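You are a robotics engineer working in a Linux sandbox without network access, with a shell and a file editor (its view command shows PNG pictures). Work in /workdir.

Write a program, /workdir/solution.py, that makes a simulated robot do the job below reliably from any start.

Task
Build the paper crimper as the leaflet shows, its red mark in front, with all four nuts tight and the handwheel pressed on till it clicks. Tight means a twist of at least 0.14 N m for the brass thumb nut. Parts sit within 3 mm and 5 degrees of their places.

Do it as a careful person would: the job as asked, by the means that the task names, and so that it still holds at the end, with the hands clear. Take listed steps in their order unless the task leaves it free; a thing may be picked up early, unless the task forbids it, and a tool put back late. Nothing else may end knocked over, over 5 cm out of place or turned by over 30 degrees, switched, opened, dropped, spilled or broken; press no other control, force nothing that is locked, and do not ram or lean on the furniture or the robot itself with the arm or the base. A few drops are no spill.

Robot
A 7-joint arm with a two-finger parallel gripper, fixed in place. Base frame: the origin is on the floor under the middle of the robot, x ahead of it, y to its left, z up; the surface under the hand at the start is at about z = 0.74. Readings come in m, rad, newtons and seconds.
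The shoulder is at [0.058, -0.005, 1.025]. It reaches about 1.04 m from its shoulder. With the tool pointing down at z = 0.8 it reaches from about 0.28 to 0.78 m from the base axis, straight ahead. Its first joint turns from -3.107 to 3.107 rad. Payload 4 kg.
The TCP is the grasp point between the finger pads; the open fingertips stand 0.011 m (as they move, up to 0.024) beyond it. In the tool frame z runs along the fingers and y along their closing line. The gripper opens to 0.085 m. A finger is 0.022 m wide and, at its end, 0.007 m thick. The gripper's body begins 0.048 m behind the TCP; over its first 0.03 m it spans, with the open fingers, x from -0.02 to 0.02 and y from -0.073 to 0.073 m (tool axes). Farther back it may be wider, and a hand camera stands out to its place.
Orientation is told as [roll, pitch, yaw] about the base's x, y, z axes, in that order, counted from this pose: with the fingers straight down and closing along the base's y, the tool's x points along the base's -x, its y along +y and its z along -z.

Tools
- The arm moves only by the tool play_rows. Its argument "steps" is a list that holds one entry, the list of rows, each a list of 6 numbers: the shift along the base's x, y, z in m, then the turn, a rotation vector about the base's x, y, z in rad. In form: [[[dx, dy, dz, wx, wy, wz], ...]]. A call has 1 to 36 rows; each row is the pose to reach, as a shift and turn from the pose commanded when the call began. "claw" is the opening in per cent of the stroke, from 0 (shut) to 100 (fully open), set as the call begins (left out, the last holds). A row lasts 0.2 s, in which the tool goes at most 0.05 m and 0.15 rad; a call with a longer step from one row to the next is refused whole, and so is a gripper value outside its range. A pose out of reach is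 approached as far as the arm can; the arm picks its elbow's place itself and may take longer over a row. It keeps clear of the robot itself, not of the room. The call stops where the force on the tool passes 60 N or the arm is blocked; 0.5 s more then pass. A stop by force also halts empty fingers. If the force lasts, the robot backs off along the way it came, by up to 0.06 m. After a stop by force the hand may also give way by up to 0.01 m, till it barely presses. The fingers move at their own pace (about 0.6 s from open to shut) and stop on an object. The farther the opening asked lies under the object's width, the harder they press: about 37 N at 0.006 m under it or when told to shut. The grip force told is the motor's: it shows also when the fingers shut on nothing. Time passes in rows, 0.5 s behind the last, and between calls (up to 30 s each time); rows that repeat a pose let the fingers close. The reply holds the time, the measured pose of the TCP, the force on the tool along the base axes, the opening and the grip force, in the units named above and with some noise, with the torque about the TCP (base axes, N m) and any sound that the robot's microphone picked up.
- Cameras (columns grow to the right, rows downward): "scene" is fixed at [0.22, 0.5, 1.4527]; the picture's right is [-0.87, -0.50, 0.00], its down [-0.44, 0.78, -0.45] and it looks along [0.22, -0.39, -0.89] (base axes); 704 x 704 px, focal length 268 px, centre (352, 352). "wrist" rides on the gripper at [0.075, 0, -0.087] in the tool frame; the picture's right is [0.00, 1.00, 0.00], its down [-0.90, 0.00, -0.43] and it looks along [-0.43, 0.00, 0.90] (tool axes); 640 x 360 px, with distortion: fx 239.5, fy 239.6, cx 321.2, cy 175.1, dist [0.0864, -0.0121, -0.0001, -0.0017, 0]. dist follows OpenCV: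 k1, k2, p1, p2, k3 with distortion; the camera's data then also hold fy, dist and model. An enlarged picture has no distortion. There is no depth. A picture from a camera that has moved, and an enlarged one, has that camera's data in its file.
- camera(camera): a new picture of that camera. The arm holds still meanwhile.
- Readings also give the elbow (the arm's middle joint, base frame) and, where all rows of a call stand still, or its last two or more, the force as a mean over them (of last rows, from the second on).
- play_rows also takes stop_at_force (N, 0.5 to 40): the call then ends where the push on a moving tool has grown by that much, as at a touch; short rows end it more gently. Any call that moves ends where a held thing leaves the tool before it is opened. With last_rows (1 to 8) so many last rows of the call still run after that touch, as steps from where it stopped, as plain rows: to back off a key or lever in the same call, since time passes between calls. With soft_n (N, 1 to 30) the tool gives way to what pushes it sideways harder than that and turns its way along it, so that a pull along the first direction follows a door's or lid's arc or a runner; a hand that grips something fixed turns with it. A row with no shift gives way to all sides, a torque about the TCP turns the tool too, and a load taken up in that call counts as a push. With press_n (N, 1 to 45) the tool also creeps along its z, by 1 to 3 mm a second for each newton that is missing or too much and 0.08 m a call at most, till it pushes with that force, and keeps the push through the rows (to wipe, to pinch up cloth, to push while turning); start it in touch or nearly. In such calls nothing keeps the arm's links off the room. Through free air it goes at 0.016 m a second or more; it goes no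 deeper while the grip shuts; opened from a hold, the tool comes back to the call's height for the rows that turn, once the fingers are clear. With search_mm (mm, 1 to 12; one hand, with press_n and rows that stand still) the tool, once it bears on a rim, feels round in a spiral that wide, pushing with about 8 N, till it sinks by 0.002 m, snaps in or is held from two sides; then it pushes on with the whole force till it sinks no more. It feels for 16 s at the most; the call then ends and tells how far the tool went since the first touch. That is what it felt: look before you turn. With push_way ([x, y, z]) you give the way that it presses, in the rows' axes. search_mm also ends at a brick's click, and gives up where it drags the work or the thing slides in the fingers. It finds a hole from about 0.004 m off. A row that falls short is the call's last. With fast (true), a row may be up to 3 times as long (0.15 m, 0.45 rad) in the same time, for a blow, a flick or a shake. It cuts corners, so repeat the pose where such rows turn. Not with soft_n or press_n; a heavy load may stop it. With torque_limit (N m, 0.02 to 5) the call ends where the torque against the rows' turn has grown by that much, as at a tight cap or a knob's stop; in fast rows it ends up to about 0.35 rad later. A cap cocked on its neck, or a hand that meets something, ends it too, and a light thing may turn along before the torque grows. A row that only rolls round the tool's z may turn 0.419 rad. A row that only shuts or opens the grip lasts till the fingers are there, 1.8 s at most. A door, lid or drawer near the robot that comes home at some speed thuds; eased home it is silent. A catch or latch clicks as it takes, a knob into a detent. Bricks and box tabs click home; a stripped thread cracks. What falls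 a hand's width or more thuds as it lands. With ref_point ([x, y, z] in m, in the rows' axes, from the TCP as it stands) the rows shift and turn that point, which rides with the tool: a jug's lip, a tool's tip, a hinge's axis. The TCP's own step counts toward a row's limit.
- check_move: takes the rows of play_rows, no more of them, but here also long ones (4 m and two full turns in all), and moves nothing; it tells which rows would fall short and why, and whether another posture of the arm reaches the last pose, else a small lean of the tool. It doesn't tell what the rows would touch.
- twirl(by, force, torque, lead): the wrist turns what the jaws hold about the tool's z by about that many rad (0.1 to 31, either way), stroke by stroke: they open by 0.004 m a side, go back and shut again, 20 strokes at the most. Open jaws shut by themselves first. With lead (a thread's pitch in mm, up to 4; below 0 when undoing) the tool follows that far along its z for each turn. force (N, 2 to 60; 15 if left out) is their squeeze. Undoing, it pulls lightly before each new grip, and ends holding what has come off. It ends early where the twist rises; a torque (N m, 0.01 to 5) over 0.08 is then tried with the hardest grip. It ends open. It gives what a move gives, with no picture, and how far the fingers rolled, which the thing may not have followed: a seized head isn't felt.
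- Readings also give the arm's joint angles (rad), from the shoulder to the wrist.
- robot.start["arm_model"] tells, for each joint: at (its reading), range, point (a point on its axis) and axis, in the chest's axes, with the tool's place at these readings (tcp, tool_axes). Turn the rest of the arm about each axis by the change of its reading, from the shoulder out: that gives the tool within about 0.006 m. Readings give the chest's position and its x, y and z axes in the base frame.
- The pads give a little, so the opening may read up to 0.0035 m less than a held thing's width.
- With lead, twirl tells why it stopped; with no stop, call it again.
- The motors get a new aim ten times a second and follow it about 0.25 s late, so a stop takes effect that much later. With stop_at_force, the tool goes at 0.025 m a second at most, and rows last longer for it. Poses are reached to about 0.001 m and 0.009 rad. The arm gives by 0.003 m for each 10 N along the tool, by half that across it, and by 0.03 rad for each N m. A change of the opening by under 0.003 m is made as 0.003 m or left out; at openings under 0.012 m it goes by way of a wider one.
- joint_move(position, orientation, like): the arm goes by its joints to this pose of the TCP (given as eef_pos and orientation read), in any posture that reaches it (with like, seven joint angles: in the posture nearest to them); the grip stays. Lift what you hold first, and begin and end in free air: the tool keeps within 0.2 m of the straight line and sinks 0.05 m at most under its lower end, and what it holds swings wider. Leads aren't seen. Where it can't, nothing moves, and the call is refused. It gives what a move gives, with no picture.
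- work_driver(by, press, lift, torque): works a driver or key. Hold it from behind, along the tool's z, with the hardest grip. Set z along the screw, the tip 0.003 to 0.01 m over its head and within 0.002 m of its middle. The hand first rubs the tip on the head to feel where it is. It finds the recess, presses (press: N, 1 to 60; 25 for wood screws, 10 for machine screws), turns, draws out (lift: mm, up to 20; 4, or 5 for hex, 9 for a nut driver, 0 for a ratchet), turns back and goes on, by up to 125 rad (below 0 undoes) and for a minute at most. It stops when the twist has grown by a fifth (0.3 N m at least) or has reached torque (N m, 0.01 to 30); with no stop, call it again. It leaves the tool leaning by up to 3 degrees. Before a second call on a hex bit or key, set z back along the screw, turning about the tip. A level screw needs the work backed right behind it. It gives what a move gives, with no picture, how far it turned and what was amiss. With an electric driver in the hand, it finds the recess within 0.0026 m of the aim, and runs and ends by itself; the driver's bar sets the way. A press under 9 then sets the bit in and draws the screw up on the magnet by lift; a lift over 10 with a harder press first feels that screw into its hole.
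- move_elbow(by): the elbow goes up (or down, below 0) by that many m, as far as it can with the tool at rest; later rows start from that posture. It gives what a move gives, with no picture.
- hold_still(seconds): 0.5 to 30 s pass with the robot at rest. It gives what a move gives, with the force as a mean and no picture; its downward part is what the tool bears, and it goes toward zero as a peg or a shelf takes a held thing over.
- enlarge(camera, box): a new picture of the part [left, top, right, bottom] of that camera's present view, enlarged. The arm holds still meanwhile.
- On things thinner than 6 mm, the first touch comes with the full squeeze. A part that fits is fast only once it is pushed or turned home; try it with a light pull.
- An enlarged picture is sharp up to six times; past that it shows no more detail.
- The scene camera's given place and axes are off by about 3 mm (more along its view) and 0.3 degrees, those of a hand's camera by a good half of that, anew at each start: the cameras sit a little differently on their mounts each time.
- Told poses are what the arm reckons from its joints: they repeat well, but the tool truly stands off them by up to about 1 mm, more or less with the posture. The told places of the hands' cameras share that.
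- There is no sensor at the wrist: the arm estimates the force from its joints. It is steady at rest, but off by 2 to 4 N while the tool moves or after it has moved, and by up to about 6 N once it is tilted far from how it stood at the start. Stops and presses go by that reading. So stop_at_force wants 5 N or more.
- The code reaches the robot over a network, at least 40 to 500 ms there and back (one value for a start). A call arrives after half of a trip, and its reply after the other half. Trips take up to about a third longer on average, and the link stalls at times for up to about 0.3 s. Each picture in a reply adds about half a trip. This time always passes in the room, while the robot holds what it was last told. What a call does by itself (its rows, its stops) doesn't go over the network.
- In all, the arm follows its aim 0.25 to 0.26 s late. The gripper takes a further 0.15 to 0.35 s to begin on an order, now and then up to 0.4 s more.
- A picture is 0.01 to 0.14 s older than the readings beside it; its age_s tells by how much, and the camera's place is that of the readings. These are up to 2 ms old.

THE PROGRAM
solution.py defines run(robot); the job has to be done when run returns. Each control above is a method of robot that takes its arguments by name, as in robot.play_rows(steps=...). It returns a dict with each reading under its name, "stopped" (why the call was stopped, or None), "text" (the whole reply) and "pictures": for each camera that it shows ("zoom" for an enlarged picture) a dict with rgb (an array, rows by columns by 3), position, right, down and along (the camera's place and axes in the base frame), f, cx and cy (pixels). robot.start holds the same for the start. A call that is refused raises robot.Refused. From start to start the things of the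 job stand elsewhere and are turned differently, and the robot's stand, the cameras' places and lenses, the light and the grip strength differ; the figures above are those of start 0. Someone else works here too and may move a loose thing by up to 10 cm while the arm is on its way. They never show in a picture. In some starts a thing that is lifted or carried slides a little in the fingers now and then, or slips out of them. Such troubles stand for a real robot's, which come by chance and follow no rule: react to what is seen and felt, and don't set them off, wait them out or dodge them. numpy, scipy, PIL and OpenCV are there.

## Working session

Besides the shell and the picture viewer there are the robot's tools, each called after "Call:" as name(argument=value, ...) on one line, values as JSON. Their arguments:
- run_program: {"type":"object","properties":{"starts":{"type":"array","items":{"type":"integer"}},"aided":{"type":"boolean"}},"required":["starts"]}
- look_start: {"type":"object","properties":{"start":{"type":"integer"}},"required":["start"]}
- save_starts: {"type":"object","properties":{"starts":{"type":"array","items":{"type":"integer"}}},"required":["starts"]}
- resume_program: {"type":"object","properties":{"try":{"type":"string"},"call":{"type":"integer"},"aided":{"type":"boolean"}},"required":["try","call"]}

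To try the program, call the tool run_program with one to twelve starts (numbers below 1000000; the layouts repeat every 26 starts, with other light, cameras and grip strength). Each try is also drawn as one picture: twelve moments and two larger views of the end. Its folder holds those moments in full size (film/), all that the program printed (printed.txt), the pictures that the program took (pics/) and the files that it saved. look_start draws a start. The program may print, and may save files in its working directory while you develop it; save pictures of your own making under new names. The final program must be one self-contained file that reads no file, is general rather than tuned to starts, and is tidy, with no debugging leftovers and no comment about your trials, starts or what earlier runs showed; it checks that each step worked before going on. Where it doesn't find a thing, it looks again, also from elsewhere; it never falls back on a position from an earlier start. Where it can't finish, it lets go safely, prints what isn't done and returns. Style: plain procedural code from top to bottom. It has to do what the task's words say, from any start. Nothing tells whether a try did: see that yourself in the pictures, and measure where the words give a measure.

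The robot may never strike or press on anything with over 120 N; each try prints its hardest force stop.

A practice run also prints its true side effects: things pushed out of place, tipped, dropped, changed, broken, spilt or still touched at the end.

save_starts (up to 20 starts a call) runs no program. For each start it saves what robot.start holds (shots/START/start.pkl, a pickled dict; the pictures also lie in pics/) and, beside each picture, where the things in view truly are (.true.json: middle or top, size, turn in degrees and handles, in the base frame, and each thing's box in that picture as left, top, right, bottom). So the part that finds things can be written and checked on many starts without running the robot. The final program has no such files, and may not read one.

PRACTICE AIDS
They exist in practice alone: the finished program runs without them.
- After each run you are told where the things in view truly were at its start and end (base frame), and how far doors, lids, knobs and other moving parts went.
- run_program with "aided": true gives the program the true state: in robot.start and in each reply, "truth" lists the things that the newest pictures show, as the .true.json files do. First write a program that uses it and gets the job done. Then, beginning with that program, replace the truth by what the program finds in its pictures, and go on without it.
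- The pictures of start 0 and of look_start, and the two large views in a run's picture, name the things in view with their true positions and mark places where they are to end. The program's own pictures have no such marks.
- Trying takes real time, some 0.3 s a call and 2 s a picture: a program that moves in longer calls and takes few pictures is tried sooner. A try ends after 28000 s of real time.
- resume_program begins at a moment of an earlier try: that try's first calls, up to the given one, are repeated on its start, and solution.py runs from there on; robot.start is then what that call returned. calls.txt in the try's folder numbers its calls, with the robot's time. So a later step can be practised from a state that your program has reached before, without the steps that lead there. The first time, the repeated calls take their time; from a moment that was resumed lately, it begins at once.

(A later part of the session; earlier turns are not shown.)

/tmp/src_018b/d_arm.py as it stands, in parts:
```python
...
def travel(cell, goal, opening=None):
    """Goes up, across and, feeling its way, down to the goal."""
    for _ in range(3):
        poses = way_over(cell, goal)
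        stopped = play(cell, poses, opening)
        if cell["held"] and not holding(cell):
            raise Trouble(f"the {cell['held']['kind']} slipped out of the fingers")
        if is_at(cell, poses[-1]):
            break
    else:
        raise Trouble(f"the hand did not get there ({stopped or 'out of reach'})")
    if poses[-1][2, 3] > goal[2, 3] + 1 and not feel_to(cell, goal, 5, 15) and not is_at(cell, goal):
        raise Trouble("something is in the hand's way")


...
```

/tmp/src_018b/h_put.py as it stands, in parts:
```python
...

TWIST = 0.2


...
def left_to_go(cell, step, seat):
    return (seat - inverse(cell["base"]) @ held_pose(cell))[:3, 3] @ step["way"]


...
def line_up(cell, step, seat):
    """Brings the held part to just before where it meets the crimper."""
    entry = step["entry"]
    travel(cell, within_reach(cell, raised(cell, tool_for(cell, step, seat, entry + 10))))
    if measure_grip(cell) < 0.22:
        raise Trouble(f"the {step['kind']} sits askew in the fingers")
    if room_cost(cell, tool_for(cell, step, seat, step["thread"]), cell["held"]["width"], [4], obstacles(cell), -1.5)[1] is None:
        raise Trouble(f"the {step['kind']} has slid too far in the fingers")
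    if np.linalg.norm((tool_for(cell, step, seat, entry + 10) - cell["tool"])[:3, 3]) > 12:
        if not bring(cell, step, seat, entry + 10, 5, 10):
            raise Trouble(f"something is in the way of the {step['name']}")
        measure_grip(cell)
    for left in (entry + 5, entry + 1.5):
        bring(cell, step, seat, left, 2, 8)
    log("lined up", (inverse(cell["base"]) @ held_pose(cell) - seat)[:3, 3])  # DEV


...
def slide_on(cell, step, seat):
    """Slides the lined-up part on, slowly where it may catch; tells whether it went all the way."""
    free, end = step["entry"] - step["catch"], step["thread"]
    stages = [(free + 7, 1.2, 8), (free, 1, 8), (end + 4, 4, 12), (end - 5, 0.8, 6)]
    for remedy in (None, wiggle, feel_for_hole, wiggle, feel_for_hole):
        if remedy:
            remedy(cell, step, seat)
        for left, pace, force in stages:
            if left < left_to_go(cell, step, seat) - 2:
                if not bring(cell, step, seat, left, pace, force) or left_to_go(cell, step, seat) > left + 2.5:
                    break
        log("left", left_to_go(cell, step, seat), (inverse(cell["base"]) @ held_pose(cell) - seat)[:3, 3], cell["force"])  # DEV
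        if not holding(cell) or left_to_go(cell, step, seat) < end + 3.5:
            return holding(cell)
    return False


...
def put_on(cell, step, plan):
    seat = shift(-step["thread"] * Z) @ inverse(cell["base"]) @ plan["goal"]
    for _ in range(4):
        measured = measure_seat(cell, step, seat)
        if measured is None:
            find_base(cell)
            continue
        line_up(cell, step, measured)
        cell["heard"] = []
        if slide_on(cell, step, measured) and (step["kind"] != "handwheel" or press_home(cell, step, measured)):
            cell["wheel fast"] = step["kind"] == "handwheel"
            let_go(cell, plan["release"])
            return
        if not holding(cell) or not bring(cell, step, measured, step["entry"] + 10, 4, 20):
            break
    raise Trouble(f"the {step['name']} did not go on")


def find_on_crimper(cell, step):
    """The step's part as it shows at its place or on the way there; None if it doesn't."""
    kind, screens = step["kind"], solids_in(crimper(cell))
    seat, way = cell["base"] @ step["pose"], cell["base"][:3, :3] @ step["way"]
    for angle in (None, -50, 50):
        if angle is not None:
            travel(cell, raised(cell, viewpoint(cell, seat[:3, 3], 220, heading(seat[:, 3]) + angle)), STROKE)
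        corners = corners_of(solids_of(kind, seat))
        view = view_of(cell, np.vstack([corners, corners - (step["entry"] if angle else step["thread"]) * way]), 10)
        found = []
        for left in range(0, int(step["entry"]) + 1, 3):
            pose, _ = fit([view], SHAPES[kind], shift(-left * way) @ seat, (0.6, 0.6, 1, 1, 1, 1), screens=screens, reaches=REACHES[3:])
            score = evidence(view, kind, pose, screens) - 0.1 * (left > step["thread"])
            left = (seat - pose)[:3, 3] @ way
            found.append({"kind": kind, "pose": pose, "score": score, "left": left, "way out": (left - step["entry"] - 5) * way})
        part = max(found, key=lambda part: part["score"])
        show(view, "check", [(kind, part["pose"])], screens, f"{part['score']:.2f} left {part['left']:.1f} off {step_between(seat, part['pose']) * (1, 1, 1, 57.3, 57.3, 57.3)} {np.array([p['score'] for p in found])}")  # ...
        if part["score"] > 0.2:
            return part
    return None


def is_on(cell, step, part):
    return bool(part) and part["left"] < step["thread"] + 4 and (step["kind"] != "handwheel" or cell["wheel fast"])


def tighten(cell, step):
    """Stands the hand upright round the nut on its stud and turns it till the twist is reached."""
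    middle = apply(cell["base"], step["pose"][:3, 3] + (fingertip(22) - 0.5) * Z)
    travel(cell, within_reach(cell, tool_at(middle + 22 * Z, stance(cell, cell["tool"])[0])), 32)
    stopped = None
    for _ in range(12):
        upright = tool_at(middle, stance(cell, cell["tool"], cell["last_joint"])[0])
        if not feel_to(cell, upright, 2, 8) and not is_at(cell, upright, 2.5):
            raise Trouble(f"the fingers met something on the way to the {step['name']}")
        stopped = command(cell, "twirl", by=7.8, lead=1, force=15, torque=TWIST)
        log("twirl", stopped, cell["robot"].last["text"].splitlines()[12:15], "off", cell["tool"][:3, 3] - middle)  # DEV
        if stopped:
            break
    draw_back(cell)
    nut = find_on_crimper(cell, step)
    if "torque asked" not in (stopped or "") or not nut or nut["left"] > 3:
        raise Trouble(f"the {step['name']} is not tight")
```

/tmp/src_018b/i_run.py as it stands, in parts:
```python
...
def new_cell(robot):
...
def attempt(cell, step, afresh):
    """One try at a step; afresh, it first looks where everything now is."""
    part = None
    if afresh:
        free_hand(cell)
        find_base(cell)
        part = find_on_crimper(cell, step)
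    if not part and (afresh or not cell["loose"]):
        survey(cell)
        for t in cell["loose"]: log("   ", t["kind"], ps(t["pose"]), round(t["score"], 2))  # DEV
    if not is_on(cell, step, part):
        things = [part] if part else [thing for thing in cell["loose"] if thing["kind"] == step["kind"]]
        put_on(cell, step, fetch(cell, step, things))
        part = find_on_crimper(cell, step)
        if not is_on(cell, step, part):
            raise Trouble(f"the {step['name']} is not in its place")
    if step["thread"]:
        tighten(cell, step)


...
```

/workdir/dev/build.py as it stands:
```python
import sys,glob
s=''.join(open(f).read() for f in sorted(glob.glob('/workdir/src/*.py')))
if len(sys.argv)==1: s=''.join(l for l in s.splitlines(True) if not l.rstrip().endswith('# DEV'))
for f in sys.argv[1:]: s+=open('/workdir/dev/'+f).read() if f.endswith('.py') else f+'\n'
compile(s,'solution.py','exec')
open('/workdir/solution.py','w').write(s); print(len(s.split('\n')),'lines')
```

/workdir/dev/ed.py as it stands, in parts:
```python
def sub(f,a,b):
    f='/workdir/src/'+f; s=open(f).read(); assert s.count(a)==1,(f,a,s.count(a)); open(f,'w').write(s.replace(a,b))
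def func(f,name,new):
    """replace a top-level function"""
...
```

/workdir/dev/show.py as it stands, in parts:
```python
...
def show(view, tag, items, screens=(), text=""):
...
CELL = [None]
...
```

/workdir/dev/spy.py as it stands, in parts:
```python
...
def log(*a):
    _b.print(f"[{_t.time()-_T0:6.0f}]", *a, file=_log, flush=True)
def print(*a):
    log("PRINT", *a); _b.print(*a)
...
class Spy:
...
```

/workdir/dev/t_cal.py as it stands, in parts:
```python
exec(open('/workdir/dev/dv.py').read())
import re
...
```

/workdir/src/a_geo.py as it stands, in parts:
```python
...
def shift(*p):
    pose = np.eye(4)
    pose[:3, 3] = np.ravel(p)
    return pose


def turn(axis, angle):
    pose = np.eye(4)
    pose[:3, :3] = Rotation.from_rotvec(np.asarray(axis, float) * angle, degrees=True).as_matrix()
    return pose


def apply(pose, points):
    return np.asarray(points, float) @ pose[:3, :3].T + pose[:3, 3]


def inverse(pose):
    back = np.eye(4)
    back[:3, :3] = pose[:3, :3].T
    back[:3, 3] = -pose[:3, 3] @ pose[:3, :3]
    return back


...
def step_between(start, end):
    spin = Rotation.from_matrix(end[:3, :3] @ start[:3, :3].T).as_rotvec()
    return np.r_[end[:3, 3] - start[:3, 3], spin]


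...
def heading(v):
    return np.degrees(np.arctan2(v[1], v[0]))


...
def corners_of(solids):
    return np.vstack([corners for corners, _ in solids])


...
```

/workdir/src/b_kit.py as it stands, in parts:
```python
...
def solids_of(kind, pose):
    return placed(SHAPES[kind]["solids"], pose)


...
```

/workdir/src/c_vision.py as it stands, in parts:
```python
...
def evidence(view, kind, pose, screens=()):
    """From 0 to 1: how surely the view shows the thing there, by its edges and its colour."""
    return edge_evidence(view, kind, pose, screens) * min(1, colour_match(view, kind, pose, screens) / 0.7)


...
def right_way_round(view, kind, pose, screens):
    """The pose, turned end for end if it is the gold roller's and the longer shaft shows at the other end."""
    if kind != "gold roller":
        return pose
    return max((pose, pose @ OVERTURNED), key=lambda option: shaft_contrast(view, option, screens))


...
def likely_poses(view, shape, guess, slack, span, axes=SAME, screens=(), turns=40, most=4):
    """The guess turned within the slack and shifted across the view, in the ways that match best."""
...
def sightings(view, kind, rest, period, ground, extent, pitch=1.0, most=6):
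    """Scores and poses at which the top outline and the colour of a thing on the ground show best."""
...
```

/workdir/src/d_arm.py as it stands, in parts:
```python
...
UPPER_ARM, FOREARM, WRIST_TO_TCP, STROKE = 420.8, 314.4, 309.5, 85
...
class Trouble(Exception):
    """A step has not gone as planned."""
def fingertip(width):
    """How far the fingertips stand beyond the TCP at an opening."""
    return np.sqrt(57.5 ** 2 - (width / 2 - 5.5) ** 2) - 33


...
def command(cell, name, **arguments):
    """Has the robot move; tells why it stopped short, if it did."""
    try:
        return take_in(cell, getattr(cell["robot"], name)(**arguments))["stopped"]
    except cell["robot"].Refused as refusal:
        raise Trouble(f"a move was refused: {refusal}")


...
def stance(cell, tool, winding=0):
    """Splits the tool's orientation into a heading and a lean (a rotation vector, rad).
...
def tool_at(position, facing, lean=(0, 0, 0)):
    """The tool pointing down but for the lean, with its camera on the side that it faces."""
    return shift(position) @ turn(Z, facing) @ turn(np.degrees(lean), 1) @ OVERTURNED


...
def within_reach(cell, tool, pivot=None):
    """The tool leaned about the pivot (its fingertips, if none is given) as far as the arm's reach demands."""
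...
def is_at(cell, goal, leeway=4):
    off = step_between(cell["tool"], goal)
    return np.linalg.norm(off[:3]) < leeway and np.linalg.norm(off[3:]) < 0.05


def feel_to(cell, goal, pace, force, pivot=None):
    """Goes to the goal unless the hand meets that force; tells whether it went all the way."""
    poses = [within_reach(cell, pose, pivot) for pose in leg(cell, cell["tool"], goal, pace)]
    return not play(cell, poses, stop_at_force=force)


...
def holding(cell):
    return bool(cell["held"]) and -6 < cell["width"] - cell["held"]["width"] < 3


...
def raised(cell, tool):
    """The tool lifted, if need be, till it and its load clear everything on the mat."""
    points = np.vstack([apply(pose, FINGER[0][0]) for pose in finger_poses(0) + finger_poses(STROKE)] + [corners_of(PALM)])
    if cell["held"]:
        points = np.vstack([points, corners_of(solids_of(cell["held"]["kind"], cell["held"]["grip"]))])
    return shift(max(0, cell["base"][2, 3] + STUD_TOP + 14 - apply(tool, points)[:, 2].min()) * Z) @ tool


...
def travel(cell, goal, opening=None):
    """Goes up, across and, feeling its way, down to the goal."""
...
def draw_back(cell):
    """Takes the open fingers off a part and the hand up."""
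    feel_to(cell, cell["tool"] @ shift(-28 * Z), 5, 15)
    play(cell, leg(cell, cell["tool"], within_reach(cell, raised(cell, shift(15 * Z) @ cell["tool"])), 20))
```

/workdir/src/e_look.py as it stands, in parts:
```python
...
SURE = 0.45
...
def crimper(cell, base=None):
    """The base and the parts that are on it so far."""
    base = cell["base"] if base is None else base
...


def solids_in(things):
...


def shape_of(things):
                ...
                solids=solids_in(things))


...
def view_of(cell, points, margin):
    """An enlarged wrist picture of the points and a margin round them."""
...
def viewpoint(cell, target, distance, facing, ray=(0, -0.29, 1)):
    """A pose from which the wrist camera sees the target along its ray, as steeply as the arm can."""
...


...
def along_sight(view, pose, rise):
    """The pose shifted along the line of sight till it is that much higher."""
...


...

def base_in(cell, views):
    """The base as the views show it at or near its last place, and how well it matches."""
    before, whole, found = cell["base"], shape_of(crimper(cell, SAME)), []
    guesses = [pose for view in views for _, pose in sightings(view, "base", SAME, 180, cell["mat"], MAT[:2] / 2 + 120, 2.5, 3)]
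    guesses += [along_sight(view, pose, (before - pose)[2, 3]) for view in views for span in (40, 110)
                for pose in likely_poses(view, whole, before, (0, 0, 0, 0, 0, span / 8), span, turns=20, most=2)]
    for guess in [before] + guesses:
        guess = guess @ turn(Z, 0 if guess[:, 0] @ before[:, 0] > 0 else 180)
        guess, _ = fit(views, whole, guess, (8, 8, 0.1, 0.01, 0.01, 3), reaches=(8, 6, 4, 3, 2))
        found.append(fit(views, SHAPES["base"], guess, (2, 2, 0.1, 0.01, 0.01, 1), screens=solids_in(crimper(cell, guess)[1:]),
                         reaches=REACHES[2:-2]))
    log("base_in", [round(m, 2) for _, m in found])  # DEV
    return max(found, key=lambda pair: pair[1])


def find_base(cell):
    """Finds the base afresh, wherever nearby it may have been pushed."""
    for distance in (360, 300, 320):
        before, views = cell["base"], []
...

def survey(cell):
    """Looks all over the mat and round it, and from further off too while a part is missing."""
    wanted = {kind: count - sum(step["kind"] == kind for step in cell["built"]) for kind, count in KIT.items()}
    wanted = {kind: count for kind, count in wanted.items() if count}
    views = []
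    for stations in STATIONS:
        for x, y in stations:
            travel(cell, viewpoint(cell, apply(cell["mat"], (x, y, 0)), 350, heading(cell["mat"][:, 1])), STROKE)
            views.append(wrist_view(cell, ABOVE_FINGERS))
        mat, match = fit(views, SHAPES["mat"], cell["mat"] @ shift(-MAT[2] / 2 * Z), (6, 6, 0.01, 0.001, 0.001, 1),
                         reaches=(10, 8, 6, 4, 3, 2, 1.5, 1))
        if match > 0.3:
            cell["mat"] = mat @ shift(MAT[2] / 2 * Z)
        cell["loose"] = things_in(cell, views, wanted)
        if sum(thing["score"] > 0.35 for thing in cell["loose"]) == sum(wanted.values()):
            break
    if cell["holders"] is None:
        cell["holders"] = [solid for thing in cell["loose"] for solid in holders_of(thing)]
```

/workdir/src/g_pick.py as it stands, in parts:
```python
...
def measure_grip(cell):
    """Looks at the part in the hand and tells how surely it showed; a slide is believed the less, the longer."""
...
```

```bash
cd /workdir; cat > /tmp/e.py <<'E'
import sys; sys.path.insert(0,'/workdir/dev')
from ed import *
func('e_look.py','base_in','''
def base_in(cell, views):
    """The base as the views show it at its last place or, failing that, near it; and how well it matches."""
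    before, whole = cell["base"], shape_of(crimper(cell, SAME))

    def refined(guess):
        guess = guess @ turn(Z, 0 if guess[:, 0] @ before[:, 0] > 0 else 180)
        guess, _ = fit(views, whole, guess, (8, 8, 0.1, 0.01, 0.01, 3), reaches=(8, 6, 4, 3, 2))
        return fit(views, SHAPES["base"], guess, (2, 2, 0.1, 0.01, 0.01, 1), screens=solids_in(crimper(cell, guess)[1:]),
                   reaches=REACHES[2:-2])

    found = [refined(before)]
    for view in views if found[0][1] < 0.35 else []:
        found += [refined(pose) for _, pose in sightings(view, "base", SAME, 180, cell["mat"], MAT[:2] / 2 + 120, 2.5, 3)]
        found += [refined(along_sight(view, pose, (before - pose)[2, 3])) for span in (40, 110)
                  for pose in likely_poses(view, whole, before, (0, 0, 0, 0, 0, span / 8), span, turns=20, most=2)]
    return max(found, key=lambda pair: pair[1])
''')
sub('d_arm.py','STUD_TOP + 14 - apply','STUD_TOP + (18 if cell["held"] else 14) - apply')
sub('h_put.py','if measure_grip(cell) < 0.22:','if measure_grip(cell) < 0.3:')
sub('h_put.py','''        if not holding(cell) or left_to_go(cell, step, seat) < end + 3.5:
            return holding(cell)
''','''        if not holding(cell) or left_to_go(cell, step, seat) < end + 3.5:
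            return holding(cell) and left_to_go(cell, step, seat) > end - 3.5
''')
sub('h_put.py','for _ in range(4):\n        measured','for _ in range(3):\n        measured')
func('h_put.py','find_on_crimper','''
def find_on_crimper(cell, step):
    """The step's part as it shows best at its place or on the way there; None if it doesn't show."""
    kind, screens, found = step["kind"], solids_in(crimper(cell)), []
    seat, way = cell["base"] @ step["pose"], cell["base"][:3, :3] @ step["way"]
    for angle in (None, -50, 50):
        if angle:
            travel(cell, raised(cell, viewpoint(cell, seat[:3, 3], 220, heading(seat[:, 3]) + angle)), STROKE)
        corners = corners_of(solids_of(kind, seat))
        view = view_of(cell, np.vstack([corners, corners - (step["entry"] if angle else step["thread"]) * way]), 10)
        for left in range(0, int(step["entry"]) + 1, 3):
            pose, _ = fit([view], SHAPES[kind], shift(-left * way) @ seat, (0.6, 0.6, 1, 1, 1, 1), screens=screens, reaches=REACHES[3:])
            pose = right_way_round(view, kind, pose, screens)
            score = evidence(view, kind, pose, screens) - 0.1 * (left > step["thread"])
            left = (seat - pose)[:3, 3] @ way
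            found.append({"kind": kind, "pose": pose, "score": score, "left": left, "way out": (left - step["entry"] - 5) * way})
        part = max(found, key=lambda part: part["score"])
        show(view, "check", [(kind, part["pose"])], screens, f"{part['score']:.2f} left {part['left']:.1f} off {step_between(seat, part['pose']) * (1, 1, 1, 57.3, 57.3, 57.3)} {np.array([p['score'] for p in found[-1 - int(step['entry']) // 3:]])}")  # DEV
        if part["score"] > SURE:
            break
    return part if part["score"] > 0.2 else None
''')
func('h_put.py','is_on','''
def is_on(cell, step, part):
    if not part or part["pose"][:, 2] @ (cell["base"] @ step["pose"])[:, 2] < 0:
        return False
    return part["left"] < step["thread"] + 4 and (step["kind"] != "handwheel" or cell["wheel fast"])
''')
func('h_put.py','tighten','''
def tighten(cell, step):
    """Stands the hand upright round the nut on its stud and turns it till the twist is reached.

    A stop that comes before the end of the thread counts only if it comes twice running.
    """
    middle = apply(cell["base"], step["pose"][:3, 3] + (fingertip(22) - 0.5) * Z)
    travel(cell, within_reach(cell, tool_at(middle + 22 * Z, stance(cell, cell["tool"])[0])), 32)
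    stops = []
    for count in range(1, 13):
        upright = tool_at(middle, stance(cell, cell["tool"], cell["last_joint"])[0])
        if not feel_to(cell, upright, 2, 8) and not is_at(cell, upright, 2.5):
            raise Trouble(f"the fingers met something on the way to the {step['name']}")
        stops.append(command(cell, "twirl", by=TWIRL, lead=PITCH, force=15, torque=TWIST) or "")
        log("twirl", stops[-1], cell["robot"].last["text"].splitlines()[12:15], "off", cell["tool"][:3, 3] - middle)  # DEV
        if stops[-1] and (count * TWIRL / (2 * np.pi) * PITCH > step["thread"] or any(stops[-2:-1])):
            break
    draw_back(cell)
    nut = find_on_crimper(cell, step)
    if "torque asked" not in stops[-1] or not nut or nut["left"] > 3:
        raise Trouble(f"the {step['name']} is not tight")
''')
sub('h_put.py','TWIST = 0.2\n','TWIST = 0.2  # N m, with a margin over what counts as tight\nTWIRL = 7.8  # rad that a nut is turned before the hand is centred on it again\nPITCH = 1\n')
sub('e_look.py','''def survey(cell):
    """Looks all over the mat and round it, and from further off too while a part is missing."""
    wanted = {kind: count - sum(step["kind"] == kind for step in cell["built"]) for kind, count in KIT.items()}
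    wanted = {kind: count for kind, count in wanted.items() if count}
    views = []
''','''def unbuilt(cell, kind):
    return KIT[kind] - sum(step["kind"] == kind for step in cell["built"])


def all_lie_loose(cell, kind):
    return sum(thing["kind"] == kind and thing["score"] > 0.35 for thing in cell["loose"]) == unbuilt(cell, kind)


def survey(cell):
    """Looks all over the mat and round it, and from further off too while a part is missing."""
    wanted, views = {kind: unbuilt(cell, kind) for kind in KIT if unbuilt(cell, kind)}, []
''')
sub('e_look.py','''        if sum(thing["score"] > 0.35 for thing in cell["loose"]) == sum(wanted.values()):''','''        if all(all_lie_loose(cell, kind) for kind in wanted):''')
sub('i_run.py','''    if not part and (afresh or not cell["loose"]):
        survey(cell)
''','''    if (afresh and not (part and part["score"] > SURE)) or not cell["loose"]:
        survey(cell)
        part = None if all_lie_loose(cell, step["kind"]) else part
''')
E
python3 /tmp/e.py; python3 dev/build.py spy.py show.py; ls /tmp/cell*.pkl; cat dev/t_cal.py; (python3 dev/t_plan.py 0 1 2 3 4 5 > /tmp/p1.txt 2>&1 & python3 dev/t_cal.py 018_start13 018_start15 018_start4 018_start10 018_start8 2>&1 | tail; wait; cat /tmp/p1.txt)
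```

```text
1748 lines
/tmp/cell0.pkl
/tmp/cell1.pkl
/tmp/cell11.pkl
/tmp/cell2.pkl
/tmp/cell3.pkl
/tmp/cell4.pkl
/tmp/cell5.pkl
/tmp/cell6.pkl
/tmp/cell7.pkl
/tmp/cell8.pkl
/tmp/cell9.pkl
exec(open('/workdir/dev/dv.py').read())
import re
from PIL import Image
def pic(f):
    d=json.load(open(f[:-3]+'json')); d['rgb']=np.array(Image.open(f).convert('RGB')); return d
def replay(run):
    cell=pickle.load(open(f'/workdir/runs/{run}/cp_0.pkl','rb'))['cell']; old=dict(cell); cell['correction']=SAME
    fs=sorted(glob.glob(f'/workdir/runs/{run}/pics/*_zoom.png'))[:4]
    views=[]
    for f,w in zip(fs,(85,85,85,cell['width'])):
        p=pic(f); tool=camera_pose(p)@inverse(cell['mount'])
        views.append(dict(make_view(p,SAME,[s for q in finger_poses(w) for s in placed(FINGER,tool@q)]),tool=tool))
    find_mat(cell,pic(f'/workdir/runs/{run}/pics/001_scene.png'))
    return cell,views,old
if __name__=='__main__':
    ims=[]
    for run in sys.argv[1:]:
        cell,views,old=replay(run)
        ok=calibrate(cell,views[:3],views[3])
        print(run,ok,ps(cell['base']),step_between(SAME,cell['correction'])*DEG,'w',cell['width'])
        v=views[3]; im=canvas(v,2.0); v=dict(v,screens=[],camera=v['told']@cell['correction'])
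        draw(v,pads_shape(cell['width']),v['tool'],im); print('     pads',match_edges(v,pads_shape(cell['width']),v['tool'],0.35)[3].mean())
        cv2.putText(im,run,(5,20),0,.6,(0,255,255),2); cv2.imwrite(f'/tmp/cal_{run}.png',im); ims.append(f'/tmp/cal_{run}.png')
    import subprocess; subprocess.run(['python3','/workdir/dev/mont.py','/tmp/a.png','2','380']+ims[:4])
018_start13 True [487.1 466.1 761.3] rpy [  0.    0.  -44.9] [-1.75  2.66 -2.12  0.29 -0.2   0.01] w 40.4
     pads 0.9229640033005398
018_start15 True [557.6 466.  760.6] rpy [  0.   0. -45.] [ 1.35  0.08  2.68 -0.15 -0.09 -0.1 ] w 40.7
     pads 0.9045806050716538
018_start4 True [452.2 431.1 760.1] rpy [  0.    0.  -45.1] [ 1.27  0.86  1.33 -0.17  0.23  0.26] w 40.300000000000004
     pads 0.8218990621786293
018_start10 True [488.1 536.9 762. ] rpy [  0.   0. -45.] [ 0.59  1.37 -2.56 -0.01  0.14  0.12] w 40.800000000000004
     pads 0.9160464700321472
018_start8 True [418.3 454.2 761.8] rpy [  0.    0.  -43.1] [ 0.05  1.76  0.31 -0.   -0.11 -0.04] w 40.300000000000004
     pads 0.8923383933181052
START 0 
START 1 
START 2 
   lower right block: c18 w70 gap14/8 tilt 41+0/40 wind -114/-74 tip 14  (1s)
   rear feed table: c25 w40 gap14/8 tilt 10+12/10 wind 85/-33 tip 12 SETDOWN up=1 (2s)
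   rear feed table: c7 w40 gap14/4 tilt 0+0/0 wind -30/79 tip 34  (2s)
   right peg: c6 w14 gap14/8 tilt 0+0/0 wind -28/-53 tip 49  (10s)
START 3 
   right peg: c6 w14 gap14/8 tilt 0+0/0 wind -2/-55 tip 49  (10s)
START 4 
   upper right block: c7 w70 gap14/8 tilt 5+0/5 wind 67/-78 tip -11 SETDOWN up=0 (1s)
   upper right block: c19 w70 gap14/8 tilt 40+0/50 wind 124/53 tip 3 SETDOWN up=1 (1s)
   upper right block: c3 w16 gap14/8 tilt 0+0/0 wind -15/4 tip 48  (0s)
   right peg: c22 w14 gap7/8 tilt 45+0/45 wind -32/-102 tip 1 SETDOWN up=1 (10s)
   right peg: c4 w14 gap14/8 tilt 0+0/0 wind 30/-44 tip 46  (1s)
START 5 
   left peg: c6 w14 gap14/8 tilt 5+0/5 wind -57/60 tip 47  (10s)
   right peg: c6 w14 gap14/8 tilt 0+0/0 wind 73/-39 tip 46  (10s)
```

```bash
cd /workdir; cat > dev/e13.py <<'E'
def run(robot):
    robot=Spy(robot)
    try:
        cell=new_cell(robot); CELL[0]=cell
        cell['base']=shift(487,466,762)
        for like,pos,facing in (([0.559, 0.981, -1.365, 1.714, -1.99, -1.223, 2.114],(214,481,1000),66),([0.283, 1.278, -2.066, 1.103, -1.62, -1.96, 3.0],(482,412,1021),70)):
            t=tool_at(pos,facing)
            command(cell,'joint_move',position=(t[:3,3]/1000).tolist(),like=like,orientation=Rotation.from_matrix((t@inverse(DOWN))[:3,:3]).as_euler('xyz').tolist())
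            travel(cell,tool_at((350,335,890),135),50)
            travel(cell,tool_at((350,335,890),-45),50)
    except Exception:
        log(_tb.format_exc()); print(_tb.format_exc()[-300:])
E
python3 dev/build.py spy.py show.py e13.py
```

```text
1760 lines
```

Call:
run_program(starts=[14])

```text
start 14: the program ran to its end; ended at 87 s after 10 calls; force stops 0; side effects: none; picture: runs/019_start14/film.png
truly, at the start (base frame, m): crimper base middle [0.487, 0.466, 0.798], turned -45.0 degrees; bearing block middle [0.156, 0.605, 0.764], turned 31.0 degrees; bearing block middle [0.283, 0.717, 0.764], turned 168.0 degrees; bearing block middle [0.225, 0.394, 0.748], turned 58.0 degrees; bearing block middle [0.223, 0.661, 0.764], turned 104.0 degrees; silver fluted roller middle [0.399, 0.377, 0.765], turned 45.0 degrees; gold fluted roller middle [0.358, 0.327, 0.765], turned 45.0 degrees; feed table middle [0.343, 0.593, 0.768], turned 63.0 degrees; paper guide peg middle [0.457, 0.202, 0.761], turned 101.0 degrees; bearing cap middle [0.592, 0.122, 0.752], turned -77.0 degrees; feed table middle [0.195, 0.477, 0.768], turned -134.0 degrees; paper guide peg middle [0.48, 0.284, 0.761], turned -155.0 degrees; bearing cap middle [0.669, 0.39, 0.752], turned -92.0 degrees; brass thumb nut middle [0.692, 0.317, 0.753], turned -45.0 degrees; brass thumb nut middle [0.728, 0.282, 0.753], turned -45.0 degrees; brass thumb nut middle [0.65, 0.275, 0.753], turned -45.0 degrees
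truly, at the end (base frame, m): crimper base middle [0.487, 0.466, 0.798], turned -45.0 degrees; bearing block middle [0.156, 0.605, 0.764], turned 31.0 degrees; bearing block middle [0.283, 0.717, 0.764], turned 168.0 degrees; bearing block middle [0.225, 0.394, 0.748], turned 58.0 degrees; bearing block middle [0.223, 0.661, 0.764], turned 104.0 degrees; silver fluted roller middle [0.399, 0.377, 0.765], turned 45.0 degrees; gold fluted roller middle [0.358, 0.327, 0.765], turned 45.0 degrees; feed table middle [0.343, 0.593, 0.768], turned 63.0 degrees; paper guide peg middle [0.457, 0.202, 0.761], turned 101.0 degrees; feed table middle [0.195, 0.477, 0.768], turned -134.0 degrees; bearing cap middle [0.669, 0.39, 0.752], turned -92.0 degrees; brass thumb nut middle [0.692, 0.317, 0.753], turned -45.0 degrees; brass thumb nut middle [0.728, 0.282, 0.753], turned -45.0 degrees; brass thumb nut middle [0.65, 0.275, 0.753], turned -45.0 degrees; brass thumb nut middle [0.685, 0.24, 0.753], turned -45.0 degrees; crimper project board middle [0.445, 0.424, 0.752], turned -45.0 degrees
```

```bash
cd /workdir; cut -c1-420 runs/019_start14/log.txt | sed -E 's/ F=.* q=/ q=/'
```

```text
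[     8] #1 joint_move {'position': [0.214, 0.481, 1.0], 'like': [0.559, 0.981, -1.365, 1.714, -1.99, -1.223, 2.114], 'orientation': [0.0, 2.220446049250313e-16, -1.9896753472735353]} -> t=12.0 p=[ 214.   481.3 1000. ] o=[   0.1    0.1 -114.2] q=[0.658, 0.85, -1.332, 1.318, -2.321, -1.562, 2.409]  
[    10] #2 play_rows {'steps': '3 rows to [-19.  -42.7 120.   -0.   -0.    0. ]'} -> t=13.5 p=[ 194.4  437.9 1120.4] o=[   0.1    0.3 -114.1] q=[0.623, 0.681, -1.435, 1.171, -2.443, -1.794, 2.457]  
[    23] #3 joint_move {'position': [0.1950141028531284, 0.43859947524864806, 1.12], 'like': [np.float64(1.1524177862949014), 0.4, 0, 1.3, 0, 1.4, 0], 'orientation': [4.440892098500626e-16, 2.220446049250313e-16, -1.9891748672948921]} -> t=33.0 p=[ 194.9  439.  1120.6] o=[   0.2   -0.2 -114.1] q=[1.223, 0.358, -0.077, 1.18, 0.03, 1.609, -0.143]  
[    26] #4 play_rows {'steps': '12 rows to [ 155.1 -104.  -230.6    0.2    0.2   69.1]', 'claw': 58.8235294117647} -> t=36.5 p=[349.8 334.1 888.9] o=[ -0.1   0.3 -45. ] q=[0.689, 0.506, -0.232, 1.754, 0.136, 0.899, 1.379]  
[    29] #5 play_rows {'steps': '27 rows to [  0.2   0.9   1.1   0.5  -0.3 180. ]', 'claw': 58.8235294117647} -> t=42.5 p=[350.4 335.5 890.9] o=[  0.2   0.  135.1] q=[1.258, 0.536, 0.597, 1.766, -0.36, 0.955, -1.3]  
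[    39] #6 joint_move {'position': [0.482, 0.412, 1.021], 'like': [0.283, 1.278, -2.066, 1.103, -1.62, -1.96, 3.0], 'orientation': [0.0, 2.220446049250313e-16, -1.919862177193762]} -> t=57.4 p=[ 482.   412.1 1020.4] o=[  -0.1    0.1 -110. ] q=[0.382, 1.143, -1.733, 0.874, -1.817, -1.957, 3.021]  
[    40] #7 play_rows {'steps': '5 rows to [-117.2 -100.2   99.6   -0.    -0.     0. ]'} -> t=59.1 p=[ 365.2  311.3 1120.9] o=[   0.2    0.4 -110.1] q=[0.099, 0.829, -1.778, 1.251, -2.255, -1.93, 2.8]  
[    52] #8 joint_move {'position': [0.36483291878506907, 0.3119245764135414, 1.12], 'like': [np.float64(0.7073776838530321), 0.4, 0, 1.3, 0, 1.4, 0], 'orientation': [2.220446049250313e-16, 2.220446049250313e-16, -2.434214969736761]} -> t=77.3 p=[ 365.4  312.1 1120.2] o=[   0.    -0.1 -139.3] q=[0.745, 0.298, -0.072, 1.265, 0.021, 1.581, -0.101]  
[    55] #9 play_rows {'steps': '16 rows to [ -15.4   22.9 -230.2    0.1   -0.    94.3]', 'claw': 58.8235294117647} -> t=81.2 p=[348.6 335.2 889.8] o=[  0.1   0.4 -45. ] q=[0.597, 0.522, -0.372, 1.752, 0.223, 0.909, 1.295]  
[    59] #10 play_rows {'steps': '27 rows to [  1.4  -0.2   0.2   0.3  -0.6 180. ]', 'claw': 58.8235294117647} -> t=87.2 p=[351.  334.3 890.4] o=[ -0.1  -0.5 134.9] q=[1.152, 0.508, 0.443, 1.772, -0.276, 0.922, -1.377]  
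```

```bash
cd /workdir; python3 dev/build.py spy.py show.py
```

```text
1748 lines
```

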